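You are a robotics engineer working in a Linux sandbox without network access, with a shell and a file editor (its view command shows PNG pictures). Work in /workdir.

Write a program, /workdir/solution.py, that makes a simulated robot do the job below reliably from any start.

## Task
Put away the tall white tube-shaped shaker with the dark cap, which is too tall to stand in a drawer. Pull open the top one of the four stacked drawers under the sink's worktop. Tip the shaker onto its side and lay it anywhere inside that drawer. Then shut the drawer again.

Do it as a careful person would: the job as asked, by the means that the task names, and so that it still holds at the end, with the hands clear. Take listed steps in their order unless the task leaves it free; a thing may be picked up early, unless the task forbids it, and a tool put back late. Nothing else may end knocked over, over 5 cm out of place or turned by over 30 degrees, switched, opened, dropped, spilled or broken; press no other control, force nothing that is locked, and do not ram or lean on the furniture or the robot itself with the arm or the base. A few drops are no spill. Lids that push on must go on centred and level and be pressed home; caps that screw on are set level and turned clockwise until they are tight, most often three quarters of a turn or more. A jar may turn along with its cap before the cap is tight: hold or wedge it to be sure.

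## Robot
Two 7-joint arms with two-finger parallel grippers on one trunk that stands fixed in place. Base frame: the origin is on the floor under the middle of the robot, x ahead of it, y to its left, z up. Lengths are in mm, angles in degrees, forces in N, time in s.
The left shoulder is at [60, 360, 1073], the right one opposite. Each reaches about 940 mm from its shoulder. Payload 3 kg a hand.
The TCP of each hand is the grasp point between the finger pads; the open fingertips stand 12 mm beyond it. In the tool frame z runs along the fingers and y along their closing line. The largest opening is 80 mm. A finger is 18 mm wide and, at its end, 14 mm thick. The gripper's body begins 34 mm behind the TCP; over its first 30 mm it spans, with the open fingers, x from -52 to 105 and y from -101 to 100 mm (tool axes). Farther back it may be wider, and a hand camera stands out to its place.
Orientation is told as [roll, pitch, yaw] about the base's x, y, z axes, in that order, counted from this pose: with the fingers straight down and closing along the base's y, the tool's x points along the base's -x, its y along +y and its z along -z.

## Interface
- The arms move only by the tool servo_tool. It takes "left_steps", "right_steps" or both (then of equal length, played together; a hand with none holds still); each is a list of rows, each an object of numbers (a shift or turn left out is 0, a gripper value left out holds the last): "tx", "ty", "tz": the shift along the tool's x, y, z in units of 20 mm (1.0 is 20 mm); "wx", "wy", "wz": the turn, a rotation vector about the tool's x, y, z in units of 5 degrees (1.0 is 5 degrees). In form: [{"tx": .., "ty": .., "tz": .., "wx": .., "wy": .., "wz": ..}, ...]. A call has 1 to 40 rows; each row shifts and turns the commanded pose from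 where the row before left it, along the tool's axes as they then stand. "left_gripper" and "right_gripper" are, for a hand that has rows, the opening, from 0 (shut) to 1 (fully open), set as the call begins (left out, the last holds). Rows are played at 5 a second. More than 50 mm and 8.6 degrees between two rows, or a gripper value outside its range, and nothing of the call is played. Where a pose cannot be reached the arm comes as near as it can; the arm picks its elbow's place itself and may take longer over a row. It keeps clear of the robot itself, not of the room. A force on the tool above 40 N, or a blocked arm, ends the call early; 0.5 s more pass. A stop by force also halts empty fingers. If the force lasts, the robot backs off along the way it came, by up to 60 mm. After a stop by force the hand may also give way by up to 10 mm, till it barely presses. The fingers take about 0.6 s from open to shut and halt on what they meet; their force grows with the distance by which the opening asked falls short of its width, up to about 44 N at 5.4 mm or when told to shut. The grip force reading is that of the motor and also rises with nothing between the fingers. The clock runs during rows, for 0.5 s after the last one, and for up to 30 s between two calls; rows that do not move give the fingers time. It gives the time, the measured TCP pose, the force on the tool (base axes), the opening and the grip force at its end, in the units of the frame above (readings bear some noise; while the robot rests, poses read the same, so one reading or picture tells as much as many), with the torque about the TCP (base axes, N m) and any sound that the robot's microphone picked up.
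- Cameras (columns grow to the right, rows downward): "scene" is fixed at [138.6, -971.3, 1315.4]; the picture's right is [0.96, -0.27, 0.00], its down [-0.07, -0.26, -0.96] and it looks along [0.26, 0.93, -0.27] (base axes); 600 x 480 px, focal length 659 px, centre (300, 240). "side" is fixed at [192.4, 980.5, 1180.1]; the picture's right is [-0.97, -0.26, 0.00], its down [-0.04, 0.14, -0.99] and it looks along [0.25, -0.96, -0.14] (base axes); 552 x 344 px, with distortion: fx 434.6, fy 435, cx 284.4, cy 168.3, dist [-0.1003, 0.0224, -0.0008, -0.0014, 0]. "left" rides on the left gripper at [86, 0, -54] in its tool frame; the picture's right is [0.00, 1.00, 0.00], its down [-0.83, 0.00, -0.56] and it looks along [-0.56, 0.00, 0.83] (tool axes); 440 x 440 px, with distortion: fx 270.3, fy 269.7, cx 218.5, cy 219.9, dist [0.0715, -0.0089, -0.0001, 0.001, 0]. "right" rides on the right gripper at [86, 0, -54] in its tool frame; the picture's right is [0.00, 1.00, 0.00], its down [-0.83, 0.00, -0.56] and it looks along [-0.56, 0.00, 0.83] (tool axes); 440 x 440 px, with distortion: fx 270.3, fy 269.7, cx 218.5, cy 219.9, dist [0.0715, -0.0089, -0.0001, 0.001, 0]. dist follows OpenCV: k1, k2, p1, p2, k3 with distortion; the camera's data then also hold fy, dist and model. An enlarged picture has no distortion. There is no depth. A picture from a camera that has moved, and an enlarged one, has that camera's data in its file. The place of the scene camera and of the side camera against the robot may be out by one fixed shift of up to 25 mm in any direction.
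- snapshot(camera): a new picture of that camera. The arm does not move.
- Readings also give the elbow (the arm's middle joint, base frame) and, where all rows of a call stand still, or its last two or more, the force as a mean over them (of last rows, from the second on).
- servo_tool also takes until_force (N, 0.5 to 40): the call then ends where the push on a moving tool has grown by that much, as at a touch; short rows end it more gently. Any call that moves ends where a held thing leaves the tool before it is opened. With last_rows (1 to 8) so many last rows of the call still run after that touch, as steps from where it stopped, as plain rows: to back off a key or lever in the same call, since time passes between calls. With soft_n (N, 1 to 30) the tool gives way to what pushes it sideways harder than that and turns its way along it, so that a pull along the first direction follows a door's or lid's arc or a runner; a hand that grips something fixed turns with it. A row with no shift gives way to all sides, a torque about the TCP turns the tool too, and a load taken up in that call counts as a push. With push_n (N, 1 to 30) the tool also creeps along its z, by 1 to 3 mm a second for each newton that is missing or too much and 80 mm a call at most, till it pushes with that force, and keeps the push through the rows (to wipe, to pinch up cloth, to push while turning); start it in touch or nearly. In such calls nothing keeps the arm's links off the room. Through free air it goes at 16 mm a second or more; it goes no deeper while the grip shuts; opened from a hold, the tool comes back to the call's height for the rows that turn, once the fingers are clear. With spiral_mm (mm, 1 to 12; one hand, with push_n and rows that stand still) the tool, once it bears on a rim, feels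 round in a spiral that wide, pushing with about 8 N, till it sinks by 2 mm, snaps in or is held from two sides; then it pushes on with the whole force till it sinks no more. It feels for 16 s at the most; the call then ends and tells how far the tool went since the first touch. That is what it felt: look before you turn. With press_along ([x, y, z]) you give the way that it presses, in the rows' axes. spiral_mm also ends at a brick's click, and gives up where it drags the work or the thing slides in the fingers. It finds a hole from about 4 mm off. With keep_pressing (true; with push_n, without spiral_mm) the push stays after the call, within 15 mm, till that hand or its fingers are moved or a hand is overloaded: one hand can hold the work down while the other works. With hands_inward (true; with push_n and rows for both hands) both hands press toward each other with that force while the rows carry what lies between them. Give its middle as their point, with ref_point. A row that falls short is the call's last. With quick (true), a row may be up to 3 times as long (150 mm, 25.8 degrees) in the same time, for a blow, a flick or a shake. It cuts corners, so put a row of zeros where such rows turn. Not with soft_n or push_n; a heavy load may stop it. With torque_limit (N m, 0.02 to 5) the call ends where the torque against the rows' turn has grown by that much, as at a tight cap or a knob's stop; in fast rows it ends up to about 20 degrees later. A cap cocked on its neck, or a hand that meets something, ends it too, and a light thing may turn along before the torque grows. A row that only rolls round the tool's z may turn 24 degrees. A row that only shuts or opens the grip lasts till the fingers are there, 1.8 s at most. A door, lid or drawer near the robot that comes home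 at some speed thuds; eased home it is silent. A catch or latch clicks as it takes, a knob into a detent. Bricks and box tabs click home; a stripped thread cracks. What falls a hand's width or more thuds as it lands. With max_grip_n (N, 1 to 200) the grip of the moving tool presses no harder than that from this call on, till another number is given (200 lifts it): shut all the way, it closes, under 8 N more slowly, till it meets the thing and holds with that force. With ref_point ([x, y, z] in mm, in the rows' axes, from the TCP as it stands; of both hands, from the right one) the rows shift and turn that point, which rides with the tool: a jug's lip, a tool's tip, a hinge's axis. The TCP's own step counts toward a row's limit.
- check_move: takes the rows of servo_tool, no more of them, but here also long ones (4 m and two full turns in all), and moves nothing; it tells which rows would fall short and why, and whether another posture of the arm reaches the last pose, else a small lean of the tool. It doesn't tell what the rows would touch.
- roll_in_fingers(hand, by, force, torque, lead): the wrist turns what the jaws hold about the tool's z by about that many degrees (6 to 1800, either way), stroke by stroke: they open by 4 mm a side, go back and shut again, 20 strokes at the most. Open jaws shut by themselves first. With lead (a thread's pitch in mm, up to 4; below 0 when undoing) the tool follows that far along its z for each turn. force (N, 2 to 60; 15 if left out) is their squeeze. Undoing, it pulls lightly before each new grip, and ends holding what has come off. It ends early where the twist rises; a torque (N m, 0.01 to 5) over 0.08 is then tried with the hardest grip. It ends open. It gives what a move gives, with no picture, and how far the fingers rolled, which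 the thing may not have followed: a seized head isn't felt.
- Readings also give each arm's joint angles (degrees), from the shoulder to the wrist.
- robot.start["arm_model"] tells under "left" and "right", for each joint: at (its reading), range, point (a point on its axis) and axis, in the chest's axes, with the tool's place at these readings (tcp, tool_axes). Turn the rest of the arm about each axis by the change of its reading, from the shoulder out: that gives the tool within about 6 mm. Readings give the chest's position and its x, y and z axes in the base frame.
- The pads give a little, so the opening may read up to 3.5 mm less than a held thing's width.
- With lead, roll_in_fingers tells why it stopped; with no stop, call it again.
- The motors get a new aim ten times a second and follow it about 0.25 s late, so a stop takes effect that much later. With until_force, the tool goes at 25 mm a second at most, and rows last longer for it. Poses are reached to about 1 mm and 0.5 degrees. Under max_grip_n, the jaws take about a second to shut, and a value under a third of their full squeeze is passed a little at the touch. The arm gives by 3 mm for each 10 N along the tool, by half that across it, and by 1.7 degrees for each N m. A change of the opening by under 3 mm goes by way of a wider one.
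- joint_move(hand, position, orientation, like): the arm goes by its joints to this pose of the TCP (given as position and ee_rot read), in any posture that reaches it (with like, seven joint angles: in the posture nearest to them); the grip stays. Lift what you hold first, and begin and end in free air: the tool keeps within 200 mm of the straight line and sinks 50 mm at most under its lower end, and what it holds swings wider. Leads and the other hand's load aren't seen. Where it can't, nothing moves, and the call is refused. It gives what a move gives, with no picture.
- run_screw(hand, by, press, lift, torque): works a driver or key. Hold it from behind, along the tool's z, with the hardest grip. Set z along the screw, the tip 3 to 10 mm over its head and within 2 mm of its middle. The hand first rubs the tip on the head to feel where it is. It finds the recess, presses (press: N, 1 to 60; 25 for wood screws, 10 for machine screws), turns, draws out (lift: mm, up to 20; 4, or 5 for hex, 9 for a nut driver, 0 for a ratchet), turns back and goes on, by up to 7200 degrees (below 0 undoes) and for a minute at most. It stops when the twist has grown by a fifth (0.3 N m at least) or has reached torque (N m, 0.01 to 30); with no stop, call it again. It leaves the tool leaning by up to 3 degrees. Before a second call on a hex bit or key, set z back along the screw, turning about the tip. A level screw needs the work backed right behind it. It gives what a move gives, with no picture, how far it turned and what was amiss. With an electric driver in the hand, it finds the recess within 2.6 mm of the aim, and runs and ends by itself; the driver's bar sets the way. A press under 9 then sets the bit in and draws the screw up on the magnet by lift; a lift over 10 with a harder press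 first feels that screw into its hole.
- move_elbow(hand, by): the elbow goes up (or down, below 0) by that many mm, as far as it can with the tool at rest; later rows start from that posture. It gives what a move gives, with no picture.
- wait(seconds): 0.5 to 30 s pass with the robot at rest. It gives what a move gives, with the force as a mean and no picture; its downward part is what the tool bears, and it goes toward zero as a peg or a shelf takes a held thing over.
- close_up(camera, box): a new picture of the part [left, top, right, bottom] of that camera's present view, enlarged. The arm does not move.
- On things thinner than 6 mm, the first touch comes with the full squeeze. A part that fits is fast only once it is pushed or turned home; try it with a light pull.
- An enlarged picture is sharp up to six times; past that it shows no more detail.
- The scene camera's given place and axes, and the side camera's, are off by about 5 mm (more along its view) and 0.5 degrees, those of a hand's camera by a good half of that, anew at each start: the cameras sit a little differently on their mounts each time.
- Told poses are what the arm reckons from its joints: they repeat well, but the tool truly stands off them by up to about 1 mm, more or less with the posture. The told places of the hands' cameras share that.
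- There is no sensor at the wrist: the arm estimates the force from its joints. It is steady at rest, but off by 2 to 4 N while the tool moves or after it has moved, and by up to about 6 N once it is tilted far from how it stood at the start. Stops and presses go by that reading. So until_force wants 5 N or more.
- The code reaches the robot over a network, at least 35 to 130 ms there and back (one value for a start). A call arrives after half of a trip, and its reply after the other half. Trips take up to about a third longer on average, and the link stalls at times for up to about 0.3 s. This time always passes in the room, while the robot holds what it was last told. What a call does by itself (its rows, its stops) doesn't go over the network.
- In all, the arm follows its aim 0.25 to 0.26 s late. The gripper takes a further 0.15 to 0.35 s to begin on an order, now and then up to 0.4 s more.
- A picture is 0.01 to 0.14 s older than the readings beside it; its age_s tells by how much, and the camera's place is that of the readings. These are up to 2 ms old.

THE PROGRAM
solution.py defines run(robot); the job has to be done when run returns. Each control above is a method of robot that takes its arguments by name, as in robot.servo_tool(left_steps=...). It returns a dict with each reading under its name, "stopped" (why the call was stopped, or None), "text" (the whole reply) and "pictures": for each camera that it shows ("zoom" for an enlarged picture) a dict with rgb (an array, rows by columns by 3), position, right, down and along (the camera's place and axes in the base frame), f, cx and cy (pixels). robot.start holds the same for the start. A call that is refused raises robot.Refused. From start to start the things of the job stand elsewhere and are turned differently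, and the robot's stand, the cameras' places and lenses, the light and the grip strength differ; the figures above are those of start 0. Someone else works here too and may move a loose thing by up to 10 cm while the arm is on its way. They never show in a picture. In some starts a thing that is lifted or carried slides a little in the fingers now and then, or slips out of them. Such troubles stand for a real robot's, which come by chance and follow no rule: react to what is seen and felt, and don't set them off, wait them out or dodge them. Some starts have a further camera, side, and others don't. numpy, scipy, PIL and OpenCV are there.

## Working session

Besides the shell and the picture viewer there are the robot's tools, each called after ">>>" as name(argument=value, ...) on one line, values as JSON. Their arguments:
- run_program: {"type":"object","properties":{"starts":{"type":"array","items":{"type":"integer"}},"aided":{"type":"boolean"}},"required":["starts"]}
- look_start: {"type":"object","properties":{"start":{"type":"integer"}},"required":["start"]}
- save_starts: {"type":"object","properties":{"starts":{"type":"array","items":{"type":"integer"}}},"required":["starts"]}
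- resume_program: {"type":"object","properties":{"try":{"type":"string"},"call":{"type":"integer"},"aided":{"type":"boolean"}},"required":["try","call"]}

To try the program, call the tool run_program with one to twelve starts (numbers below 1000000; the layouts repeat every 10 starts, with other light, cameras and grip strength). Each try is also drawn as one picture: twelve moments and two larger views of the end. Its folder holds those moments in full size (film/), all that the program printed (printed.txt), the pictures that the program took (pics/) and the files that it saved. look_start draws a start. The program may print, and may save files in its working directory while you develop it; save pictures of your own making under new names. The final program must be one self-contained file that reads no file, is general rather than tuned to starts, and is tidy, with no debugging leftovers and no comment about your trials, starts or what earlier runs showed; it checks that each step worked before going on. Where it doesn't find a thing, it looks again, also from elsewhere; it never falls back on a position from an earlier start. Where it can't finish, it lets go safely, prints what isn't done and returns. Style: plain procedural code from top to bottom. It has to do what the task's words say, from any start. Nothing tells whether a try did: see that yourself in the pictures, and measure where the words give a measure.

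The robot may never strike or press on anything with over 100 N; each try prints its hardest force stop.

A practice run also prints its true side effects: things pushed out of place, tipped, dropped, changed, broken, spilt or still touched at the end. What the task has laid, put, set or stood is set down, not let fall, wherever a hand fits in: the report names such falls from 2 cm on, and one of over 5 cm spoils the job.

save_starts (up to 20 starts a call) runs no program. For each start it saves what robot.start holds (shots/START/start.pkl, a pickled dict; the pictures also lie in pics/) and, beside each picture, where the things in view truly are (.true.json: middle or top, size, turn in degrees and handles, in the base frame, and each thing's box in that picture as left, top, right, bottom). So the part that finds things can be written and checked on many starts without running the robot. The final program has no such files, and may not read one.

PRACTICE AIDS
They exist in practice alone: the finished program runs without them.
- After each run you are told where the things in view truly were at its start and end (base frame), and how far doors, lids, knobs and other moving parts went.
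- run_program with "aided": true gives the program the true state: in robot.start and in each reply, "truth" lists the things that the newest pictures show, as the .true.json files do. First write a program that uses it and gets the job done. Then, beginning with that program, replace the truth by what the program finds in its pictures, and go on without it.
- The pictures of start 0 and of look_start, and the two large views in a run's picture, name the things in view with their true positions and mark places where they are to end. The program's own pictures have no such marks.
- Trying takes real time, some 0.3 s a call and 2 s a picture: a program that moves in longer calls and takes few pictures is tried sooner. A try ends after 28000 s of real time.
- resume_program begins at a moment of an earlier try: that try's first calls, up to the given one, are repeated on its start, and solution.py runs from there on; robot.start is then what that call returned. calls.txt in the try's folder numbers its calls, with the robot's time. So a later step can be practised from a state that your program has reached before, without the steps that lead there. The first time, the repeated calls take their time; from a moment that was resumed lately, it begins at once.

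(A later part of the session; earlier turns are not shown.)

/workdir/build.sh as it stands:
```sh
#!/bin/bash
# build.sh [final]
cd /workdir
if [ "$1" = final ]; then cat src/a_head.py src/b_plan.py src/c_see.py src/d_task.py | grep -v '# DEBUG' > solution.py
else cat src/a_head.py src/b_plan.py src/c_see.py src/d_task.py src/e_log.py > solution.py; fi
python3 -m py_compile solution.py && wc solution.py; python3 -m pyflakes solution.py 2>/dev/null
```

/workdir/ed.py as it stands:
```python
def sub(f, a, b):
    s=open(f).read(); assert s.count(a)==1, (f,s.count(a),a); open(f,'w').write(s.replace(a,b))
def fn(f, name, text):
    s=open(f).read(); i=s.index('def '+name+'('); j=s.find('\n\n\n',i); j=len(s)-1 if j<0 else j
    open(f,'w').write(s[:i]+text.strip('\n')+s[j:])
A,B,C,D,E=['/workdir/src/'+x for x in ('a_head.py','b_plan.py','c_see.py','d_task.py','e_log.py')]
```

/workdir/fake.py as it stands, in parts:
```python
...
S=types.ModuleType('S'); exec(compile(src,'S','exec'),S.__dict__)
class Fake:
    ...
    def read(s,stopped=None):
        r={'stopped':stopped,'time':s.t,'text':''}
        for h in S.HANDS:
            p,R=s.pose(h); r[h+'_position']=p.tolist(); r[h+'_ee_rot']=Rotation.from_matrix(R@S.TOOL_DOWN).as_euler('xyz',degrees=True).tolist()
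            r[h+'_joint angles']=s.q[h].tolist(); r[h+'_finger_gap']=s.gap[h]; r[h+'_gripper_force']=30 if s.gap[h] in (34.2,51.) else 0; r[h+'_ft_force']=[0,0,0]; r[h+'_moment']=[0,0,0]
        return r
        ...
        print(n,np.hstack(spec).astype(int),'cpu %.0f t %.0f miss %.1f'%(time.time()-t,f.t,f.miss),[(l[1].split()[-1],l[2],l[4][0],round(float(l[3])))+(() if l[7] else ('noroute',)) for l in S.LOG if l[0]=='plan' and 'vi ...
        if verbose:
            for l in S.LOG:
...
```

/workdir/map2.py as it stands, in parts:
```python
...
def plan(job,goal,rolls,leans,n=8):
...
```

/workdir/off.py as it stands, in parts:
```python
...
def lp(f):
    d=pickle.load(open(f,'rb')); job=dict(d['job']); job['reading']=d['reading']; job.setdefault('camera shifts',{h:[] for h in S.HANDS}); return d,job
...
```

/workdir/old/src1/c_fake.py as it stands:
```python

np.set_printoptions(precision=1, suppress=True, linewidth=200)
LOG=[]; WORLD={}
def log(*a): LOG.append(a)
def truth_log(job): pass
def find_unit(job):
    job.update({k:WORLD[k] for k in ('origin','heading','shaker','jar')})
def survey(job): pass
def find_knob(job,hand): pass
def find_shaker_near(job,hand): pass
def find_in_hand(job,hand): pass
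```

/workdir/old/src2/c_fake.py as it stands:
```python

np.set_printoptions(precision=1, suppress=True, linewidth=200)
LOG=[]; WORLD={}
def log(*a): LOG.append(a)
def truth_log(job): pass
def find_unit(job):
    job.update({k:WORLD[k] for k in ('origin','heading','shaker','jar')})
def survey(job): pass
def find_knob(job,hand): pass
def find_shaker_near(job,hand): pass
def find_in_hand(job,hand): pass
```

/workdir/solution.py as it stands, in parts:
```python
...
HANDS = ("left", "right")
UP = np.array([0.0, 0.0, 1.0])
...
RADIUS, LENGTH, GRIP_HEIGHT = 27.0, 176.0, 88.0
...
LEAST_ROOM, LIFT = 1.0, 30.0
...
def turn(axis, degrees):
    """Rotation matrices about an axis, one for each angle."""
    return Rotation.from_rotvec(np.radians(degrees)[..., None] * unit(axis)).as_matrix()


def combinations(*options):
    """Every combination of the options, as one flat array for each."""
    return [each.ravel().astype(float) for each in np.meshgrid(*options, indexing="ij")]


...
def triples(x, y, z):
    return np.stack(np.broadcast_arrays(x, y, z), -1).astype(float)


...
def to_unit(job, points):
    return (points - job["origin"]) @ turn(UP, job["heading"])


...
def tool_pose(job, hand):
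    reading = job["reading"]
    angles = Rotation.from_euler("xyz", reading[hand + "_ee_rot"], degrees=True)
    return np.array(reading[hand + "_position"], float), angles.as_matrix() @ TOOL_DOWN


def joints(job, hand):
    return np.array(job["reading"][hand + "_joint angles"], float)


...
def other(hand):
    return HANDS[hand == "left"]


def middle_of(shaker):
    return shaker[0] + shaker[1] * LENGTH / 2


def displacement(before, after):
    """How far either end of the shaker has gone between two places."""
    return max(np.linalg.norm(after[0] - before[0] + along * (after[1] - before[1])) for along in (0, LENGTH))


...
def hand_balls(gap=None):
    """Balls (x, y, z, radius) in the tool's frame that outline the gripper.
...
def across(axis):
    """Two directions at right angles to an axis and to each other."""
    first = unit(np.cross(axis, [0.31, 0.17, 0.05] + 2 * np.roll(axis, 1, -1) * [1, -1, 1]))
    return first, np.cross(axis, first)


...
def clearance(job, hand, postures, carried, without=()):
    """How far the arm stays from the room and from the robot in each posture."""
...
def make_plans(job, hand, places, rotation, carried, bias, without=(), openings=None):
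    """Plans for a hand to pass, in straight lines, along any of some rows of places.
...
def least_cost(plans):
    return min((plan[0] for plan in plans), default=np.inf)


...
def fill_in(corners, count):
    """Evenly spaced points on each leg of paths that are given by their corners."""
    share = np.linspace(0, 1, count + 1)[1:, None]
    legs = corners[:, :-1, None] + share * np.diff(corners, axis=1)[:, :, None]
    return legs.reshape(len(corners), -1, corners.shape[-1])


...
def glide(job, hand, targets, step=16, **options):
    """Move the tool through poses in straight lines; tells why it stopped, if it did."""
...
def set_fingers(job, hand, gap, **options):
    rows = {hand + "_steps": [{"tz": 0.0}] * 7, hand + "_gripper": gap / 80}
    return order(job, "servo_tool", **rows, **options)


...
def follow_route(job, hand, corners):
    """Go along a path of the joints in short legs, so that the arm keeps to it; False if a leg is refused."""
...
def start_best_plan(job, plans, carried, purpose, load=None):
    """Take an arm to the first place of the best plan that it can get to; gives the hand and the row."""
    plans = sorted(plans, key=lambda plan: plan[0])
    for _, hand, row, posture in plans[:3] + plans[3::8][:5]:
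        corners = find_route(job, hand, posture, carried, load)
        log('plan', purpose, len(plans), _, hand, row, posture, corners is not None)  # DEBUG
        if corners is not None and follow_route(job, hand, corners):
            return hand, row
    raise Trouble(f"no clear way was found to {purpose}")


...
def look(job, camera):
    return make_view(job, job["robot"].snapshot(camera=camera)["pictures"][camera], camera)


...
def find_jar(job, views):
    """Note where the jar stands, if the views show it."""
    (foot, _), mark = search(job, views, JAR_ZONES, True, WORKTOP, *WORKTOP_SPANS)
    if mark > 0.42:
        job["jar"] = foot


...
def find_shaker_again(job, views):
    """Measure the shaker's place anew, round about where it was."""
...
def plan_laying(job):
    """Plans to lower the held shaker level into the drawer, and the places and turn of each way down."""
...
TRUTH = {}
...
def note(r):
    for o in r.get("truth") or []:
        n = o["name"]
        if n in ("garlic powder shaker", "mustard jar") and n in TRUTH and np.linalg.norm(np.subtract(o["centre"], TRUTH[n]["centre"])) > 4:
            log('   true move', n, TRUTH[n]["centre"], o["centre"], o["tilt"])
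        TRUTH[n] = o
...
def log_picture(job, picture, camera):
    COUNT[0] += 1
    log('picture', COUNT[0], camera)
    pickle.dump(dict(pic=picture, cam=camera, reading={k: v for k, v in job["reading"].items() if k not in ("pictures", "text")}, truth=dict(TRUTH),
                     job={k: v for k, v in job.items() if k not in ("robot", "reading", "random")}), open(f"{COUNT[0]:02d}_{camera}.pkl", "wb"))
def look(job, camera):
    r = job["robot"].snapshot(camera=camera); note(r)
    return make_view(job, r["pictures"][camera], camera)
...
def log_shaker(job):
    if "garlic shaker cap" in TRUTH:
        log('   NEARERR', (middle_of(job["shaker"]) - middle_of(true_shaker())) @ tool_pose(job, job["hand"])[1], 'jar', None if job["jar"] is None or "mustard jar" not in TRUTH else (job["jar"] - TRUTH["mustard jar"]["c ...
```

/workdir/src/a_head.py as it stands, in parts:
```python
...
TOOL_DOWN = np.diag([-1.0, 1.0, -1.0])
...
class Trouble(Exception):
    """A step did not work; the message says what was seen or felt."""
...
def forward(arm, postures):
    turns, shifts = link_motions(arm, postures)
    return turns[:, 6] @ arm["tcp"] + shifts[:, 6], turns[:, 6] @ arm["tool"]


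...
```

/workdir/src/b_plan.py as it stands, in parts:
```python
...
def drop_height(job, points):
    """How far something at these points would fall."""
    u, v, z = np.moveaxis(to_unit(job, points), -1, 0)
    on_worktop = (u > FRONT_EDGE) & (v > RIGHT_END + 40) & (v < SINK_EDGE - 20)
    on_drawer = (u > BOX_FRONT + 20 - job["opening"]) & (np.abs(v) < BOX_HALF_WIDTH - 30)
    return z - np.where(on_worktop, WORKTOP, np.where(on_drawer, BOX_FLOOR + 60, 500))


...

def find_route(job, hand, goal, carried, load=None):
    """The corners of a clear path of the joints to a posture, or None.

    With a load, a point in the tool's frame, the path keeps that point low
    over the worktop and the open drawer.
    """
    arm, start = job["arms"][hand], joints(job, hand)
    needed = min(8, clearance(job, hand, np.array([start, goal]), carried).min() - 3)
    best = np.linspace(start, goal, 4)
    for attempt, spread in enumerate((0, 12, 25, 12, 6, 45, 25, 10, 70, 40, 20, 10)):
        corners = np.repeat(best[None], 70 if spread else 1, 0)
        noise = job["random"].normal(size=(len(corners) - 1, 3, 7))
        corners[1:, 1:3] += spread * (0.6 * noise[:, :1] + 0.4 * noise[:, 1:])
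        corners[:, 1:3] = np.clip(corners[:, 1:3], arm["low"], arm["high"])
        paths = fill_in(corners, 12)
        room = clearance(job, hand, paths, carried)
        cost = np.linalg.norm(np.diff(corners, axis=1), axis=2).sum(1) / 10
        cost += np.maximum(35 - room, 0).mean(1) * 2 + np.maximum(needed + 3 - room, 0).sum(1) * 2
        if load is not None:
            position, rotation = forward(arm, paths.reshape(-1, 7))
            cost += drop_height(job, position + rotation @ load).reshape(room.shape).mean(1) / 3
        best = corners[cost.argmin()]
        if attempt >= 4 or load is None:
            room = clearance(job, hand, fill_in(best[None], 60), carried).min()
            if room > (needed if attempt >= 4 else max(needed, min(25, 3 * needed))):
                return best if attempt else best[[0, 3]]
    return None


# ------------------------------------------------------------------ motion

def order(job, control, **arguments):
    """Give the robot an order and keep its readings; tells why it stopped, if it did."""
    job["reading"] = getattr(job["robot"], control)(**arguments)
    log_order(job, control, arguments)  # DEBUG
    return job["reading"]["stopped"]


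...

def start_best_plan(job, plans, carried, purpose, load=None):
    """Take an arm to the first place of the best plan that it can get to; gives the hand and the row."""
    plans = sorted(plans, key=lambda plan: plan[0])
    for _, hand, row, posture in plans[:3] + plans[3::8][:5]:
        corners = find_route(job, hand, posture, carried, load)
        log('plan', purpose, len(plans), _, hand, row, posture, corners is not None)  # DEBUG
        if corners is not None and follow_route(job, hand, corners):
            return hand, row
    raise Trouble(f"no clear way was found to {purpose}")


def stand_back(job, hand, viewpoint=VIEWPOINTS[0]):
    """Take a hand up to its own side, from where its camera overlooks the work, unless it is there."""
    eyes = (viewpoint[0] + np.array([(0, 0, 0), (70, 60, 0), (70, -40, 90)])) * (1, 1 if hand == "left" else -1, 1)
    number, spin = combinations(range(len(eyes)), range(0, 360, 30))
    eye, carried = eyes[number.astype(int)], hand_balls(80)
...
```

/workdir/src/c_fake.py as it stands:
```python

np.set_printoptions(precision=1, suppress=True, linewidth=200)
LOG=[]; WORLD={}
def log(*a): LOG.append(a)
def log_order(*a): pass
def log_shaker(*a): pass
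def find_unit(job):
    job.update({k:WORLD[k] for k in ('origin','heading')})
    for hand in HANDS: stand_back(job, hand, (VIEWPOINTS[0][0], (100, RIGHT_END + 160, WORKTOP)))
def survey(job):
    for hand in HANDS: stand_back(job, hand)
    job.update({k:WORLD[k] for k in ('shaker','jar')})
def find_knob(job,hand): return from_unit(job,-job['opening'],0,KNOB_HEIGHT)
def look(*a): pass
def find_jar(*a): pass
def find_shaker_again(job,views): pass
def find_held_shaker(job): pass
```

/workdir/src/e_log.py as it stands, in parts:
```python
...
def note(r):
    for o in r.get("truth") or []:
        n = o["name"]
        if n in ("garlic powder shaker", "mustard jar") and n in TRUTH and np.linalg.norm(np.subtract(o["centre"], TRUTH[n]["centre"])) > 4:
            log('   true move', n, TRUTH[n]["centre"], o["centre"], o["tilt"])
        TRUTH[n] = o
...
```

```bash
cd /workdir && python3 - <<'EOF'
from off import *
for r in sorted(glob.glob('runs/01[012]_*')):
    out=[]
    for f in sorted(glob.glob(r+'/*.pkl')):
        d,j=lp(f)
        t=d['truth'].get('top sink unit drawer')
        if t and (not out or abs(out[-1][1]-t['now'])>0.8): out.append((os.path.basename(f)[:2],round(t['now'],1)))
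    print(r[5:],out)
EOF
sed -n '/picture 19/,/picture 23/p' runs/012_start41/log.txt | cut -c1-200
```

```text
010_start20 [('05', 0.0), ('10', 149.4), ('12', 299.4), ('26', 148.4)]
010_start28 [('05', 0.0), ('14', 127.3), ('16', 254.7), ('30', 116.6)]
011_start30 [('05', 0.0), ('10', 147.7), ('12', 298.6), ('30', 151.8), ('32', 0.0)]
011_start31 [('05', 0.0), ('10', 148.9), ('12', 297.9), ('26', 150.1), ('28', 0.2)]
011_start32 [('05', 0.0), ('10', 298.5), ('24', 0.0)]
011_start33 [('05', 0.0), ('10', 149.0), ('12', 299.2), ('28', 151.0), ('30', 0.1)]
011_start34 [('05', 0.0), ('10', 149.1), ('12', 299.6), ('30', 149.3), ('32', 0.1)]
011_start35 [('05', 0.0), ('10', 299.1), ('26', 0.0)]
011_start36 [('05', 0.0), ('10', 299.0), ('24', 0.0)]
011_start37 [('05', 0.0), ('10', 148.2), ('12', 299.7), ('30', 151.1), ('32', 0.1)]
011_start38 [('05', 0.0), ('10', 128.8), ('12', 257.8)]
011_start39 [('05', 0.0), ('12', 298.0), ('32', -0.0)]
012_start40 [('05', 0.0), ('10', 149.1), ('12', 299.9), ('26', 152.2), ('28', 0.1)]
012_start41 [('05', 0.0), ('10', 300.2), ('11', 288.2), ('24', 0.0)]
012_start42 [('05', 0.0), ('10', 299.3), ('24', 0.0)]
012_start43 [('05', 0.0), ('10', 148.5), ('12', 298.1), ('26', 150.2), ('28', 0.1)]
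012_start44 [('05', 0.0), ('10', 149.1), ('12', 299.4), ('26', 150.8), ('28', 0.0)]
012_start45 [('05', 0.0), ('10', 298.5), ('26', 0.5)]
012_start46 [('05', 0.0), ('10', 298.4), ('24', 0.2)]
012_start47 [('05', 0.0), ('10', 148.6), ('12', 300.2), ('26', 151.3), ('28', 0.1)]
012_start48 [('05', 0.0), ('10', 254.6), ('24', -0.0)]
012_start49 [('05', 0.0), ('10', 298.3), ('24', 0.2)]
012_start57 [('05', 0.0), ('10', 149.7), ('12', 299.6), ('26', 151.4), ('28', 0.3)]
012_start58 [('05', 0.0), ('10', 255.4), ('28', 0.0)]
13.1 picture 19 left
13.2 picture 20 right
13.2 pads right [-5.1  1.9  3.2] 0.80
13.9 in hand [85.5  1.5  0. ] [87.5  1.3 -0.2] 1.38
13.9    held [-87.5   0.    0.3] [100.    0.    1.1]
13.9    true held [-87.7   1.    2.1] [100.   -0.2   0.7] HELDERR 2.0
13.9    92.2 servo_tool left {'left_steps': 20, 'until_force': 8} [ 512.8 -275.   789.2] gap 52.4 26.9 [0.0, 1.2, 0.9] stopped in row 18 (left hand): the force on the tool changed by as much as was as
13.9 lowered [1.1 0.  0.7] [-130.8 -100.   789.2] stopped in row 18 (left hand): the force on the tool changed by as much as was asked; the commanded pose now lies on the row's line, as far along as t
13.9    94.8 servo_tool left {'left_steps': 7, 'left_gripper': 1.0} [ 512.8 -275.   789.2] gap 80.0 0.1 [-0.9, 0.8, 0.8] 
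13.9    98.6 servo_tool left {'left_steps': 16} [ 506.4 -275.3  963.8] gap 80.0 0.1 [-0.4, -0.1, 0.1] 
13.9    true move garlic powder shaker [505.0, -279.0, 961.0] [508.0, -276.0, 786.0] 90
13.9 picture 21 left
14.0 pads left [-2.1 -0.4 -3.9] 0.67
14.0 picture 22 right
14.0 pads right [-5.3  2.   3.3] 0.80
14.5 search yellow 2 False 760.0 [-191.  -165.2  787. ] [65.4 75.6  0. ] 0.82
14.9 plan a viewpoint 597 19.8 left 6 [ 40.4 -59.1 -24.9 132.8  -9.   71.5 -22.6] True
15.6 plan the knob 29 41.0 left 229 [  44.3   57.7   43.9  116.3 -118.5  109.2  -12.7] True
15.6    118.2 servo_tool left {'left_steps': 7, 'left_gripper': 0.75} [ 288.7 -172.7  803.6] gap 60.0 0.1 [-2.5, 2.1, 1.2] 
15.6 picture 23 left
```

```bash
cd /workdir && sed -n '/plan the knob/,/picture 11/p' runs/012_start41/log.txt | head -20 | cut -c1-200; cat runs/012_start41/calls.txt | sed -n 10,36p | cut -c1-220
```

```text
3.9 plan the knob 29 39.5 left 249 [  24.4   65.9   38.7   92.3 -140.8   84.2  -43.6] True
3.9    23.7 servo_tool left {'left_steps': 7, 'left_gripper': 0.75} [ 589.5 -175.5  803.3] gap 60.0 0.0 [-2.3, 1.9, 2.3] 
3.9 picture 9 left
4.0 pads left [-1.2 -0.1 -3.6] 0.70
4.0 knob seen left -0.0 1.2 -4.3 0.72
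4.0    25.0 servo_tool left {'left_steps': 2} [ 611.2 -177.4  801.8] gap 60.0 0.0 [-1.8, 1.5, 0.8] 
4.0    27.0 servo_tool left {'left_steps': 3, 'until_force': 12} [ 646.3 -177.5  795.7] gap 60.0 0.2 [-2.1, 2.9, 0.9] 
4.0    29.8 servo_tool left {'left_steps': 7, 'left_gripper': 0.0, 'soft_n': 6, 'max_grip_n': 24} [ 646.1 -178.6  796.2] gap 34.4 24.3 [0.0, -3.0, 0.4] 
4.0    35.0 servo_tool left {'left_steps': 23, 'soft_n': 8} [ 374.1 -178.5  795.7] gap 34.4 24.2 [1.4, 6.1, 4.2] 
4.0    37.6 servo_tool left {'left_steps': 10, 'until_force': 18} [ 346.2 -178.4  795.5] gap 34.4 23.9 [3.0, 4.0, 5.7] 
4.0    40.9 servo_tool left {'left_steps': 7, 'left_gripper': 0.75} [ 346.2 -178.4  795.5] gap 60.4 0.0 [-0.9, -0.2, 0.9] 
4.0    42.6 servo_tool left {'left_steps': 4} [ 289.3 -180.6  802.4] gap 60.4 0.0 [-2.6, 1.4, 1.3] 
4.0 picture 10 left
4.1 pads left [-2.6  0.1 -4.9] 0.64
4.1 knob seen left -299.9 -299.0 -5.0 0.74
4.1    45.3 servo_tool left {'left_steps': 7, 'left_gripper': 1.0} [ 289.7 -180.6  802.3] gap 80.0 0.1 [-0.9, 1.1, 1.1] 
5.3 plan a viewpoint 375 22.5 left 6 [ 46.7 -61.7 -27.2 132.5 -14.4  72.6 -17.9] False
5.4 plan a viewpoint 375 22.7 left 6 [ 44.2 -60.6 -26.3 132.6 -12.3  72.1 -19.8] True
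5.4 picture 11 left
15.6 plan the knob 29 41.0 left 229 [  44.3   57.7   43.9  116.3 -118.5  109.2  -12.7] True
10 14.3 s joint_move
11 15.8 s joint_move
12 17.3 s joint_move
13 18.8 s joint_move
14 20.0 s joint_move
15 21.3 s joint_move
16 23.7 s servo_tool
17 23.9 s snapshot
18 25.0 s servo_tool
19 27.0 s servo_tool
20 29.8 s servo_tool
21 35.0 s servo_tool
22 37.6 s servo_tool
23 40.9 s servo_tool
24 42.6 s servo_tool
25 42.8 s snapshot
26 45.3 s servo_tool
27 48.1 s joint_move
28 49.7 s joint_move
29 51.2 s joint_move
30 52.6 s joint_move
31 53.9 s joint_move
32 55.1 s joint_move
33 55.2 s snapshot
34 55.4 s snapshot
35 61.0 s joint_move
36 62.8 s joint_move
```

```bash
cd /workdir && python3 - <<'EOF'
from ed import *
sub(B,'''        if corners is not None and follow_route(job, hand, corners):''','''        log_route(job, hand, corners, carried)  # DEBUG
        if corners is not None and follow_route(job, hand, corners):''')
open(E,'a').write('''
def log_route(job, hand, corners, carried):
    if corners is not None:
        room = clearance(job, hand, fill_in(corners[None], 60), carried)[0]
        log('   route', hand, 'room', room[0], room.min(), room[-1], 'at', room.argmin(), np.round(corners, 1).tolist())
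''')
open('/workdir/src/c_fake.py','a').write('def log_route(*a): pass\n')
EOF
./build.sh; cat >> solution.py <<'EOF'
_lo = log_order
def log_order(job, control, a):
    _lo(job, control, a)
    if control == "joint_move" and job["opening"] > 100:
        r = job["robot"].snapshot(camera="scene"); note(r)
        log('   leg', joints(job, a["hand"]), np.array(a["like"]), TRUTH["top sink unit drawer"]["now"])
        log_picture(job, r["pictures"]["scene"], "scene")
def put_shaker_away(job): raise SystemExit
EOF
echo done
```

```text
 1184  7563 58985 solution.py
done
```

>>> run_program(starts=[41], aided=true)

```text
start 41: the program ran to its end; ended at 55 s after 38 calls; force stops 0; side effects: none; picture: runs/013_start41/film.png
truly, at the start (base frame, mm): top sink unit drawer middle [875.0, -178.0, 778.0], slid to 0.0 (shut 0.0, open 475.0); garlic powder shaker middle [906.0, 27.0, 994.0], turned 41.0 degrees; garlic shaker flip lid middle [907.0, 26.0, 1084.0], turned to -0.0 degrees (shut 0.0, open 135.0); garlic shaker cap middle [906.0, 27.0, 1071.0], turned 41.0 degrees
truly, at the end (base frame, mm): top sink unit drawer middle [576.0, -178.0, 778.0], slid to 299.6 (shut 0.0, open 475.0); garlic powder shaker middle [906.0, 27.0, 994.0], turned 41.0 degrees; top sink unit drawer inside top [641.0, -178.0, 760.0], turned -90.0 degrees
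truly, parts that move: top sink unit drawer slides from 0 (shut) to 475 (open) mm: 0 at the start, 0 to 299.6 on the way, 299.6 at the end; garlic shaker flip lid turns from 0 (shut) to 135 (open) degrees: -0 at the start, -0 to -0 on the way, -0 at the end; second sink unit drawer slides from 0 (shut) to 475 (open) mm: 0 at the start, 0 to 0 on the way, 0 at the end; third sink unit drawer slides from 0 (shut) to 475 (open) mm: 0 at the start, 0 to 0 on the way, 0 at the end
```

```bash
cd /workdir && grep -E 'plan|route|leg' runs/013_start41/log.txt | cut -c1-330; ls runs/012_start41 runs/012_start41/film | tr '\n' ' '; head -5 runs/012_start41/calls.txt
```

```text
1.6 plan a viewpoint 769 10.7 left 5 [ 21.2 -43.5 -23.7 124.4  23.9  88.5 -35.1] True
1.6    route left room 127.4 127.4 185.4 at 0 [[21.3, 4.0, 4.7, 100.5, -0.4, 75.5, 26.1], [21.2, -43.5, -23.7, 124.4, 23.9, 88.5, -35.1]]
1.8 plan a viewpoint 807 3.9 right 6 [  5.2 -42.6  -7.  127.4  -2.2  78.4  -8.7] True
1.8    route right room 179.8 179.8 186.9 at 0 [[5.3, -23.2, 7.1, 120.4, 2.8, 82.6, 11.3], [5.2, -42.6, -7.0, 127.4, -2.2, 78.4, -8.7]]
2.5 plan a viewpoint 742 1.6 left 5 [ 20.7 -46.5 -23.4 127.7  18.4  78.7 -21.1] True
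2.5    route left room 185.7 185.7 191.9 at 0 [[20.8, -43.4, -23.4, 124.5, 24.1, 88.3, -35.1], [20.7, -46.5, -23.4, 127.7, 18.4, 78.7, -21.1]]
2.7 plan a viewpoint 725 2.2 right 7 [  4.3 -43.4 -14.  128.3  21.5  77.7 -16.7] True
2.7    route right room 187.0 187.0 191.2 at 0 [[4.7, -42.4, -6.5, 127.3, -2.1, 78.4, -8.7], [4.3, -43.4, -14.0, 128.3, 21.5, 77.7, -16.7]]
3.8 plan the knob 19 39.5 left 249 [  25.1   65.3   37.8   92.4 -140.1   83.8  -43.1] True
3.8    route left room 192.2 41.4 41.4 at 179 [[19.9, -46.1, -22.9, 127.6, 18.8, 78.8, -21.5], [30.3, -12.4, 4.1, 130.5, -31.1, 74.1, -29.5], [40.8, 19.9, 31.6, 112.4, -82.0, 73.3, -34.7], [25.1, 65.3, 37.8, 92.4, -140.1, 83.8, -43.1]]
4.6 plan a viewpoint 377 22.6 left 6 [ 48.5 -62.5 -27.9 132.4 -16.   73.1 -16.6] True
4.6    route left room 5.8 5.2 199.4 at 11 [[46.3, 58.0, 42.9, 113.4, -115.7, 109.1, -28.5], [56.8, -0.9, 4.1, 134.0, -91.1, 116.4, -30.0], [67.7, -34.6, -17.7, 113.5, -52.1, 105.6, -32.5], [48.5, -62.5, -27.9, 132.4, -16.0, 73.1, -16.6]]
4.6    leg [  52.3   28.2   22.7  123.9 -103.1  112.1  -29.5] [  51.6   28.6   23.5  123.7 -103.4  112.7  -29.2] 299.6
4.6    leg [ 52.1  -1.    8.7 134.  -91.1 116.2 -30. ] [ 56.8  -0.9   4.1 134.  -91.1 116.4 -30. ] 299.6
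4.6    leg [ 58.8 -17.7  -3.9 123.8 -70.8 109.9 -31.5] [ 62.3 -17.7  -6.8 123.7 -71.6 111.  -31.2] 299.6
4.6    leg [ 63.6 -34.  -15.4 113.7 -50.5 103.9 -33.5] [ 67.7 -34.6 -17.7 113.5 -52.1 105.6 -32.5] 299.6
4.6    leg [ 54.8 -47.6 -21.4 123.2 -32.3  88.1 -26.1] [ 58.1 -48.6 -22.8 122.9 -34.   89.4 -24.5] 299.6
4.7    leg [ 46.4 -61.4 -27.2 132.4 -13.9  72.7 -18.2] [ 48.5 -62.5 -27.9 132.4 -16.   73.1 -16.6] 299.6
runs/012_start41: 01_scene.pkl 02_side.pkl 03_left.pkl 04_right.pkl 05_left.pkl 06_right.pkl 07_left.pkl 08_right.pkl 09_left.pkl 10_left.pkl 11_left.pkl 12_right.pkl 13_left.pkl 14_right.pkl 15_left.pkl 16_right.pkl 17_left.pkl 18_right.pkl 19_left.pkl 20_right.pkl 21_left.pkl 22_right.pkl 23_left.pkl 24_left.pkl calls.txt film film.png log.txt pics printed.txt solution.py  runs/012_start41/film: 00_0s.png 01_11s.png 02_24s.png 03_35s.png 04_48s.png 05_61s.png 06_73s.png 07_92s.png 08_105s.png 09_118s.png 10_133s.png 11_148s.png 1 3.8 s joint_move
2 5.3 s joint_move
3 6.9 s joint_move
4 7.0 s snapshot
5 7.2 s snapshot
```

View /workdir/runs/012_start41/film/04_48s.png

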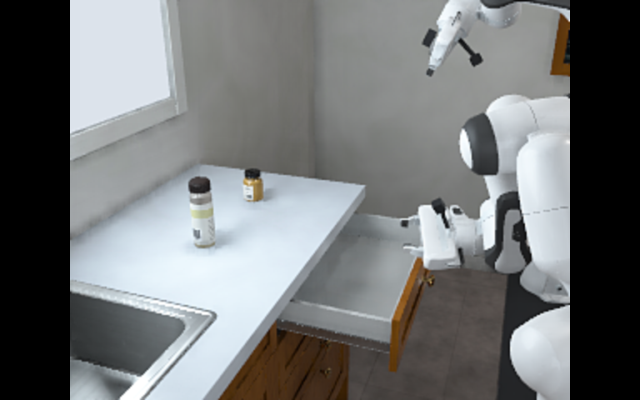

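```bash
cd /workdir && python3 - <<'EOF'
from ed import *
fn(B,'find_route','''
def find_route(job, hand, goal, carried, load=None):
    """The corners of a clear path of the joints to a posture, or None.

    The path is to gain room as it leaves its ends; less of that is asked the
    longer the search goes on. With a load, a point in the tool's frame, it
    keeps that point low over the worktop and the open drawer.
    """
    arm, ends = job["arms"][hand], np.array([joints(job, hand), goal])
    room_at_ends = clearance(job, hand, ends, carried) - 3
    least = min(8, room_at_ends.min())

    def wanted(paths):
        return np.minimum((room_at_ends + np.abs(paths[:, :, None] - ends).max(-1)).min(-1), 30)

    best, spreads = np.linspace(*ends, 5), (0, 12, 25, 12, 6, 45, 25, 10, 5, 70, 40, 20, 10, 5, 10, 5)
    for attempt, spread in enumerate(spreads):
        corners = np.repeat(best[None], 70 if spread else 1, 0)
        noise = job["random"].normal(size=(len(corners) - 1, 4, 7))
        corners[1:, 1:4] += spread * (0.5 * noise[:, :1] + 0.4 * noise[:, 1:])
        corners[:, 1:4] = np.clip(corners[:, 1:4], arm["low"], arm["high"])
        paths = fill_in(corners, 10)
        room = clearance(job, hand, paths, carried)
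        cost = np.linalg.norm(np.diff(corners, axis=1), axis=2).sum(1) / 10
        cost += np.maximum(wanted(paths) + 3 - room, 0).sum(1) / 2 + np.maximum(least + 3 - room, 0).sum(1) * 2
        if load is not None:
            position, rotation = forward(arm, paths.reshape(-1, 7))
            cost += drop_height(job, position + rotation @ load).reshape(room.shape).mean(1) / 3
        best = corners[cost.argmin()]
        path, share = fill_in(best[None], 50), 1 - attempt / len(spreads)
        clear = (clearance(job, hand, path, carried) > least + share * (wanted(path) - least)).all()
        if clear and (load is None or attempt >= 4):
            return best if attempt else ends
    return None
''')
fn(B,'follow_route','''
def follow_route(job, hand, corners, carried):
    """Go along a path of the joints in legs that are short where it is tight; False if one is refused."""
    for begin, end in zip(corners, corners[1:]):
        leg = np.clip(clearance(job, hand, np.linspace(begin, end, 30), carried).min(), 12, 35)
        postures = np.linspace(begin, end, int(np.abs(end - begin).max() / leg) + 2)[1:]
        for posture, position, rotation in zip(postures, *forward(job["arms"][hand], postures)):
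            angles = Rotation.from_matrix(rotation @ TOOL_DOWN).as_euler("xyz", degrees=True)
            try:
                stopped = order(job, "joint_move", hand=hand, position=position.tolist(),
                                orientation=angles.tolist(), like=posture.tolist())
            except job["robot"].Refused:
                log('REFUSED', joints(job, hand), posture)  # DEBUG
                return False
            if stopped:
                raise Trouble(f"the {hand} arm stopped on its way: {stopped}")
    return True
''')
fn(B,'start_best_plan','''
def start_best_plan(job, plans, carried, purpose, load=None):
    """Take an arm to the first place of the best plan that it can get to; gives the hand and the row."""
    for _ in range(8):
        if not plans:
            break
        _, hand, row, posture = min(plans, key=lambda plan: plan[0])
        corners = find_route(job, hand, posture, carried, load)
        log('plan', purpose, len(plans), _, hand, row, posture, corners is not None)  # DEBUG
        log_route(job, hand, corners, carried)  # DEBUG
        if corners is not None and follow_route(job, hand, corners, carried):
            return hand, row
        plans = [plan for plan in plans if plan[1] != hand or np.abs(plan[3] - posture).max() > 15]
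    raise Trouble(f"no clear way was found to {purpose}")
''')
s=open('/workdir/src/c_fake.py').read().replace('def log_route(*a): pass\n','''def log_route(job, hand, corners, carried):
    if corners is not None:
        path=fill_in(corners[None], 60)[0]; room = clearance(job, hand, path, carried); away=np.abs(path[:,None]-corners[[0,-1]]).max(-1).min(-1)
        log('route', room[0], room[-1], room[away>8].min(initial=999), room[away>20].min(initial=999))
'''); open('/workdir/src/c_fake.py','w').write(s)
sub('/workdir/fake.py',"        if verbose:","        print(n,'   routes',[tuple(int(x) for x in l[1:]) for l in S.LOG if l[0]=='route' and l[3]<22],'none',sum(1 for l in S.LOG if l[0]=='plan' and not l[7]))\n        if verbose:")
EOF
./build.sh; (timeout 560 python3 fake.py 0 2 4 6 8 10 12 14 24 30 > v/f0.txt 2>&1 & timeout 560 python3 fake.py 1 3 5 7 9 11 15 32 33 36 > v/f1.txt 2>&1; wait); sort -s -n v/f0.txt v/f1.txt | sed "s/'//g" | cut -c1-200
```

```text
 1194  7638 59511 solution.py
0 [594 -29   0 137 146 206 -14] cpu 13 t 145 miss 0.0 [(knob, 73, l, 32), (knob, 498, l, 24), (shaker, 2121, l, 24), (drawer, 1421, l, 11), (knob, 299, l, 26), (knob, 77, l, 28)] [] 
0    routes [] none 0
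1 [ 644 -178    0  262  205  306 -100] cpu 11 t 129 miss 0.0 [(knob, 20, l, 40), (shaker, 1309, l, 41), (drawer, 418, l, 15), (knob, 100, l, 37), (knob, 292, l, 30)] [] 
1    routes [] none 0
2 [ 688  506   45   54  -58  190 -200] cpu 8 t 84 miss 0.0 [(knob, 406, l, 19), (shaker, 1278, l, 21), (drawer, 1313, l, 11), (knob, 390, l, 18)] [] 
2    routes [] none 0
3 [ 494 -129    0  362  342  394 -101] cpu 10 t 145 miss 0.0 [(knob, 54, l, 34), (knob, 244, l, 33), (shaker, 549, l, 33), (drawer, 410, l, 17), (knob, 104, l, 36), (knob, 91, l, 31)] [] 
3    routes [] none 0
4 [ 544 -179    0  345  249  365 -101] cpu 12 t 139 miss 0.0 [(knob, 37, l, 33), (knob, 121, l, 47), (shaker, 729, l, 35), (drawer, 1499, l, 15), (knob, 161, l, 47), (knob, 45, l, 30)] [] 
4    routes [] none 0
5 [ 688  506   45  260  148  200 -150] cpu 8 t 87 miss 0.0 [(knob, 339, l, 21), (shaker, 1248, l, 23), (drawer, 1425, l, 15), (knob, 333, l, 20)] [] 
5    routes [] none 0
6 [ 844 -129    0   54  153  250 -100] cpu 9 t 103 miss 0.0 [(knob, 145, r, 33), (shaker, 1252, l, 35), (drawer, 951, l, 11), (knob, 131, r, 22)] [] 
6    routes [] none 0
7 [ 544 -178    0  211  325  206   92] cpu 12 t 145 miss 0.0 [(knob, 39, l, 33), (knob, 110, l, 47), (shaker, 1423, l, 30), (drawer, 1644, l, 10), (knob, 127, l, 49), (knob, 54, l, 29)] [] 
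7    routes [] none 0
8 [541 -87 -45 244 170 206  40] cpu 9 t 91 miss 0.0 [(knob, 76, l, 36), (shaker, 2164, r, 105), (drawer, 159, r, 76), (knob, 114, l, 30)] [] 
8    routes [] none 0
9 [ 694 -128    0  204  301  206  -65] cpu 10 t 96 miss 0.0 [(knob, 56, l, 35), (shaker, 1068, l, 30), (drawer, 1444, l, 13), (knob, 46, l, 30)] [] 
9    routes [] none 0
10 [ 594 -221    0  314  288  402 -159] cpu 12 t 149 miss 0.0 [(knob, 48, l, 35), (knob, 180, l, 43), (shaker, 186, l, 38), (drawer, 1588, l, 13), (knob, 260, l, 48), (knob, 69, l, 30)] [] 
10    routes [(16, 164, 21, 38)] none 0
11 [ 494 -221    0  261 -135  190  170] cpu 13 t 166 miss 0.0 [(knob, 9, l, 101), (knob, 85, l, 85), (shaker, 1632, r, 519), (drawer, 2, r, 89), (knob, 41, l, 82), (knob, 5, l, 109)] [] 
11    routes [(9, 183, 12, 33)] none 2
12 [506 476  45 140  71 272 -23] cpu 8 t 115 miss 0.0 [(knob, 164, l, 30), (shaker, 951, l, 99), (drawer, 258, l, 99), (knob, 137, l, 35), (knob, 28, l, 37)] [] 
12    routes [] none 0
14 [ 530  157  -20  308   61  287 -124] cpu 18 t 152 miss 0.0 [(knob, 30, r, 71), (knob, 61, r, 88), (shaker, 2161, r, 38), (drawer, 1572, r, 14), (knob, 49, r, 88, noroute), (knob, 45, r, 88), (knob,
14    routes [(12, 206, 15, 77), (204, 9, 17, 55), (204, 8, 20, 33)] none 4
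15 [ 641 -415  -20  171 -126  304 -159] cpu 12 t 142 miss 0.0 [(knob, 134, r, 25), (knob, 172, r, 45), (shaker, 1080, r, 28), (drawer, 665, r, 17), (knob, 103, l, 45), (knob, 89, r, 26)] [] 
15    routes [] none 0
24 [ 694 -321    0   80  244  371   79] cpu 13 t 149 miss 0.0 [(knob, 119, r, 35), (knob, 126, l, 47), (shaker, 2089, r, 25), (drawer, 1353, r, 15), (knob, 99, l, 44), (knob, 65, r, 32)] [] 
24    routes [] none 0
30 [ 544 -221    0   82  164  361  144] cpu 12 t 156 miss 0.0 [(knob, 7, l, 72), (knob, 86, l, 67), (shaker, 2338, l, 28), (drawer, 1014, l, 11), (knob, 85, l, 70), (knob, 34, l, 45)] [] 
30    routes [] none 0
32 [ 299 -824  -45  285  290  274  -87] cpu 8 t 152 miss 0.0 [(knob, 9, r, 50), (knob, 8, r, 69), (shaker, 813, r, 38), (drawer, 151, r, 24), (knob, 7, r, 68), (knob, 13, r, 40)] [] 
32    routes [] none 0
33 [ 694  329    0  234   79  258 -190] cpu 13 t 159 miss 0.0 [(knob, 111, l, 31), (knob, 132, r, 49), (shaker, 1083, l, 28), (drawer, 1438, l, 19), (knob, 114, r, 52), (knob, 68, l, 30)] [] 
33    routes [(192, 15, 20, 39)] none 0
36 [544  29   0 119 -65 215  18] cpu 12 t 139 miss 0.0 [(knob, 50, r, 33), (knob, 467, r, 45), (shaker, 2499, r, 24), (drawer, 1108, r, 11), (knob, 322, r, 47), (knob, 59, r, 30)] [] 
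36    routes [] none 0
```

```bash
cd /workdir && python3 - <<'EOF'
from off import *
L={0:(731,117),1:(906,27),2:(767,503),3:(856,213),4:(889,70),5:(767,795),6:(898,24),7:(755,147),8:(834,-139),9:(898,173)}
for r in sorted(glob.glob('runs/01[012]_*')):
    n=int(r.split('start')[1]); P=[];J=[]
    for f in sorted(glob.glob(r+'/*.pkl')):
        d,j=lp(f); t=d['truth'].get('garlic powder shaker'); m=d['truth'].get('mustard jar')
        if t and j['held'] is None and not j['laid']: P.append(np.linalg.norm(np.subtract(t['centre'][:2],L[n%10])))
        if m: J.append(m['centre'])
    print(r[5:],round(max(P)),np.ptp(J,axis=0).max() if J else None,end=' | ')
EOF
```

```text
010_start20 0 0.0 | 010_start28 0 0.0 | 011_start30 0 0.0 | 011_start31 0 0.0 | 011_start32 0 0.0 | 011_start33 0 0.0 | 011_start34 0 0.0 | 011_start35 0 0.0 | 011_start36 0 0.0 | 011_start37 0 0.0 | 011_start38 0 0.0 | 011_start39 0 0.0 | 012_start40 0 0.0 | 012_start41 0 0.0 | 012_start42 0 0.0 | 012_start43 0 0.0 | 012_start44 0 0.0 | 012_start45 0 0.0 | 012_start46 0 0.0 | 012_start47 0 0.0 | 012_start48 0 0.0 | 012_start49 0 0.0 | 012_start57 0 0.0 | 012_start58 0 0.0 | 
```

```bash
cd /workdir && python3 - <<'EOF'
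from ed import *
fn(D,'go_before_shaker','''
def go_above_shaker(job):
    """Bring up the hand that can best take the shaker and lay it down; gives its way to the grip, and its turn."""
    foot, axis = job["shaker"]
    carried, laying_cost = hand_balls(80), {}
    for hand in HANDS:
        holding = {**job, "hand": hand, "shaker": None, "held": (triples(-GRIP_HEIGHT, 0, 0), triples(1, 0, 0))}
        laying_cost[hand] = min(least_cost(plan_laying(holding)[0]), 500)
    back, above = np.array([(110, 150 * axis[2]), (110, 50 * axis[2]), (110, 0), (50, 0), (0, 0), (0, LIFT)]).T
    for leans in ((0, 6, 12), (-45, -30, -15, 20, 30, 45)):
        around, lean, height = combinations(range(0, 360, 10), leans, GRIP_HEIGHT + np.array([-10, 0, 15, 30]))
        ahead = turn(axis, around) @ across(axis)[0]
        rotation = triples(axis, np.cross(ahead, axis), ahead) @ turn([0, 1, 0], -lean)  # the camera faces the cap
        position = foot + height[:, None] * axis - 2 * ahead
        places = position[:, None] - back[:, None] * rotation[:, None, :, 2] + above[:, None] * UP
        bias = (np.abs(height - GRIP_HEIGHT) + np.abs(lean)) / 3
        plans = [plan for hand in HANDS
                 for plan in make_plans(job, hand, places, rotation, carried, bias + laying_cost[hand], ["shaker"])]
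        if least_cost(plans) < 500:
            break
    job["hand"], row = start_best_plan(job, plans, carried, "the shaker")
    log('grasp', job["hand"], around[row], lean[row], height[row], rotation[row][:, 2], laying_cost)  # DEBUG
    return places[row, [0, 2, 3, 4]], rotation[row]
''')
fn(D,'reach_for_shaker','''
def reach_for_shaker(job):
    """Bring the open fingers round the shaker, looking on the way; False if it or the jar has been moved."""
    way, rotation = go_above_shaker(job)
    hand, shaker, jar = job["hand"], job["shaker"], job["jar"]
    for stop in range(len(way) - 1):
        view = look(job, hand)
        find_shaker_again(job, [view])
        find_jar(job, [view, look(job, other(hand))])
        log_shaker(job)  # DEBUG
        if displacement(shaker, job["shaker"]) > 14 or (jar is not None and np.linalg.norm(job["jar"] - jar) > 20):
            glide(job, hand, [(place, rotation) for place in way[:stop][::-1]], until_force=8)
            return False
        place = way[stop + 1] + middle_of(job["shaker"]) - middle_of(shaker)
        if glide(job, hand, [(place, rotation)], step=12):
            raise Trouble("the hand met something on its way to the shaker")
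    return True
''')
EOF
cat > src/f_inject.py <<'EOF'

FAULTS = %s
import os
KEY = [None]
_run, _order, _survey, _lower, _find_held = run, order, survey, lower_and_release, find_held_shaker
STATE = {"legs": 0, "done": False}
def run(robot):
    n = int(os.getcwd().split("start")[-1]) if "start" in os.getcwd() else int(abs(robot.start["left_position"][0] * 10))
    KEY[0] = FAULTS[n %% len(FAULTS)]
    print("fault", KEY[0], os.getcwd())
    _run(robot)
def drop(job):
    STATE["done"] = True; log("INJECT drop", to_unit(job, tool_pose(job, job["hand"])[0]), 100 * tool_pose(job, job["hand"])[1] @ job["held"][1])
    set_fingers(job, job["hand"], 66); set_fingers(job, job["hand"], 0)
def order(job, control, **a):
    kind, value = KEY[0]
    if kind == "knob" and not STATE["done"] and a.get("soft_n") == 8 and (job["opening"] > 100) == bool(value):
        STATE["done"] = True; key = job["hand"] + "_steps"; rows = a[key]; log("INJECT knob")
        _order(job, control, **{**a, key: rows[:len(rows) // 2]}); set_fingers(job, job["hand"], 50)
        if not value:
            _order(job, control, **{**a, key: rows[len(rows) // 2:]}); return set_fingers(job, job["hand"], 0)
        return None
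    stopped = _order(job, control, **a)
    if kind == "leg" and control == "joint_move" and job["held"] and not STATE["done"]:
        if (tool_pose(job, job["hand"])[1] @ job["held"][1])[2] < value:
            drop(job)
    return stopped
def survey(job):
    _survey(job)
    kind, value = KEY[0]
    if kind == "moved" and job["opening"] > 100 and not STATE["done"]:
        STATE["done"] = True; log("INJECT moved")
        job["shaker"] = (job["shaker"][0] + turn(UP, job["heading"]) @ [*value, 0], job["shaker"][1])
def lower_and_release(job, places, rotation):
    kind, value = KEY[0]
    if kind == "descent" and not STATE["done"]:
        glide(job, job["hand"], [(p, rotation) for p in places[:value]]); drop(job)
        glide(job, job["hand"], [(p, rotation) for p in places[:value][::-1]])
    _lower(job, places, rotation)
EOF
cat > inj.sh <<'EOF'
#!/bin/bash
cd /workdir; ./build.sh; python3 -c "
import sys; open('solution.py','a').write(open('src/f_inject.py').read() % sys.argv[1])" "$1"; python3 -m py_compile solution.py
EOF
chmod +x inj.sh; ./inj.sh '[("leg",0.9),("leg",0.7),("leg",0.4),("descent",1),("descent",8),("moved",(70,70)),("moved",(100,0)),("moved",(-20,-95)),("knob",0),("knob",1),("leg",0.8)]'; timeout 300 python3 fake.py 1 3 4 5 8 10 28 | cut -c1-200
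```

```text
 1194  7659 59636 solution.py
1 [ 644 -178    0  262  205  306 -100] cpu 11 t 132 miss 0.0 [('knob', 20, 'l', 40), ('shaker', 1368, 'l', 53), ('drawer', 436, 'l', 15), ('knob', 100, 'l', 37), ('knob', 292, 'l', 30)] [] 
1    routes [] none 0
3 [ 494 -129    0  362  342  394 -101] cpu 11 t 148 miss 0.0 [('knob', 54, 'l', 34), ('knob', 244, 'l', 33), ('shaker', 532, 'l', 33), ('drawer', 1251, 'l', 15), ('knob', 154, 'l', 34), ('knob', 67, '
3    routes [(202, 17, 18, 42)] none 0
4 [ 544 -179    0  345  249  365 -101] cpu 11 t 142 miss 0.0 [('knob', 37, 'l', 33), ('knob', 121, 'l', 47), ('shaker', 783, 'l', 35), ('drawer', 1569, 'l', 15), ('knob', 175, 'l', 48), ('knob', 54, '
4    routes [] none 0
5 [ 688  506   45  260  148  200 -150] cpu 8 t 90 miss 0.0 [('knob', 339, 'l', 21), ('shaker', 1223, 'l', 23), ('drawer', 1416, 'l', 15), ('knob', 363, 'l', 21)] [] 
5    routes [] none 0
8 [541 -87 -45 244 170 206  40] cpu 8 t 88 miss 0.0 [('knob', 76, 'l', 36), ('shaker', 2167, 'r', 105), ('drawer', 150, 'r', 76), ('knob', 101, 'l', 30)] [] 
8    routes [] none 0
10 [ 594 -221    0  314  288  402 -159] cpu 11 t 151 miss 0.0 [('knob', 48, 'l', 35), ('knob', 180, 'l', 43), ('shaker', 242, 'l', 45), ('drawer', 1581, 'l', 14), ('knob', 260, 'l', 48), ('knob', 69, 
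10    routes [(16, 164, 21, 38)] none 0
28 [ 723 -470  -45  318 -133  164  -82] cpu 7 t 93 miss 0.0 [('knob', 511, 'r', 17), ('shaker', 544, 'r', 46), ('drawer', 784, 'r', 14), ('knob', 78, 'r', 21)] [] 
28    routes [] none 0
```

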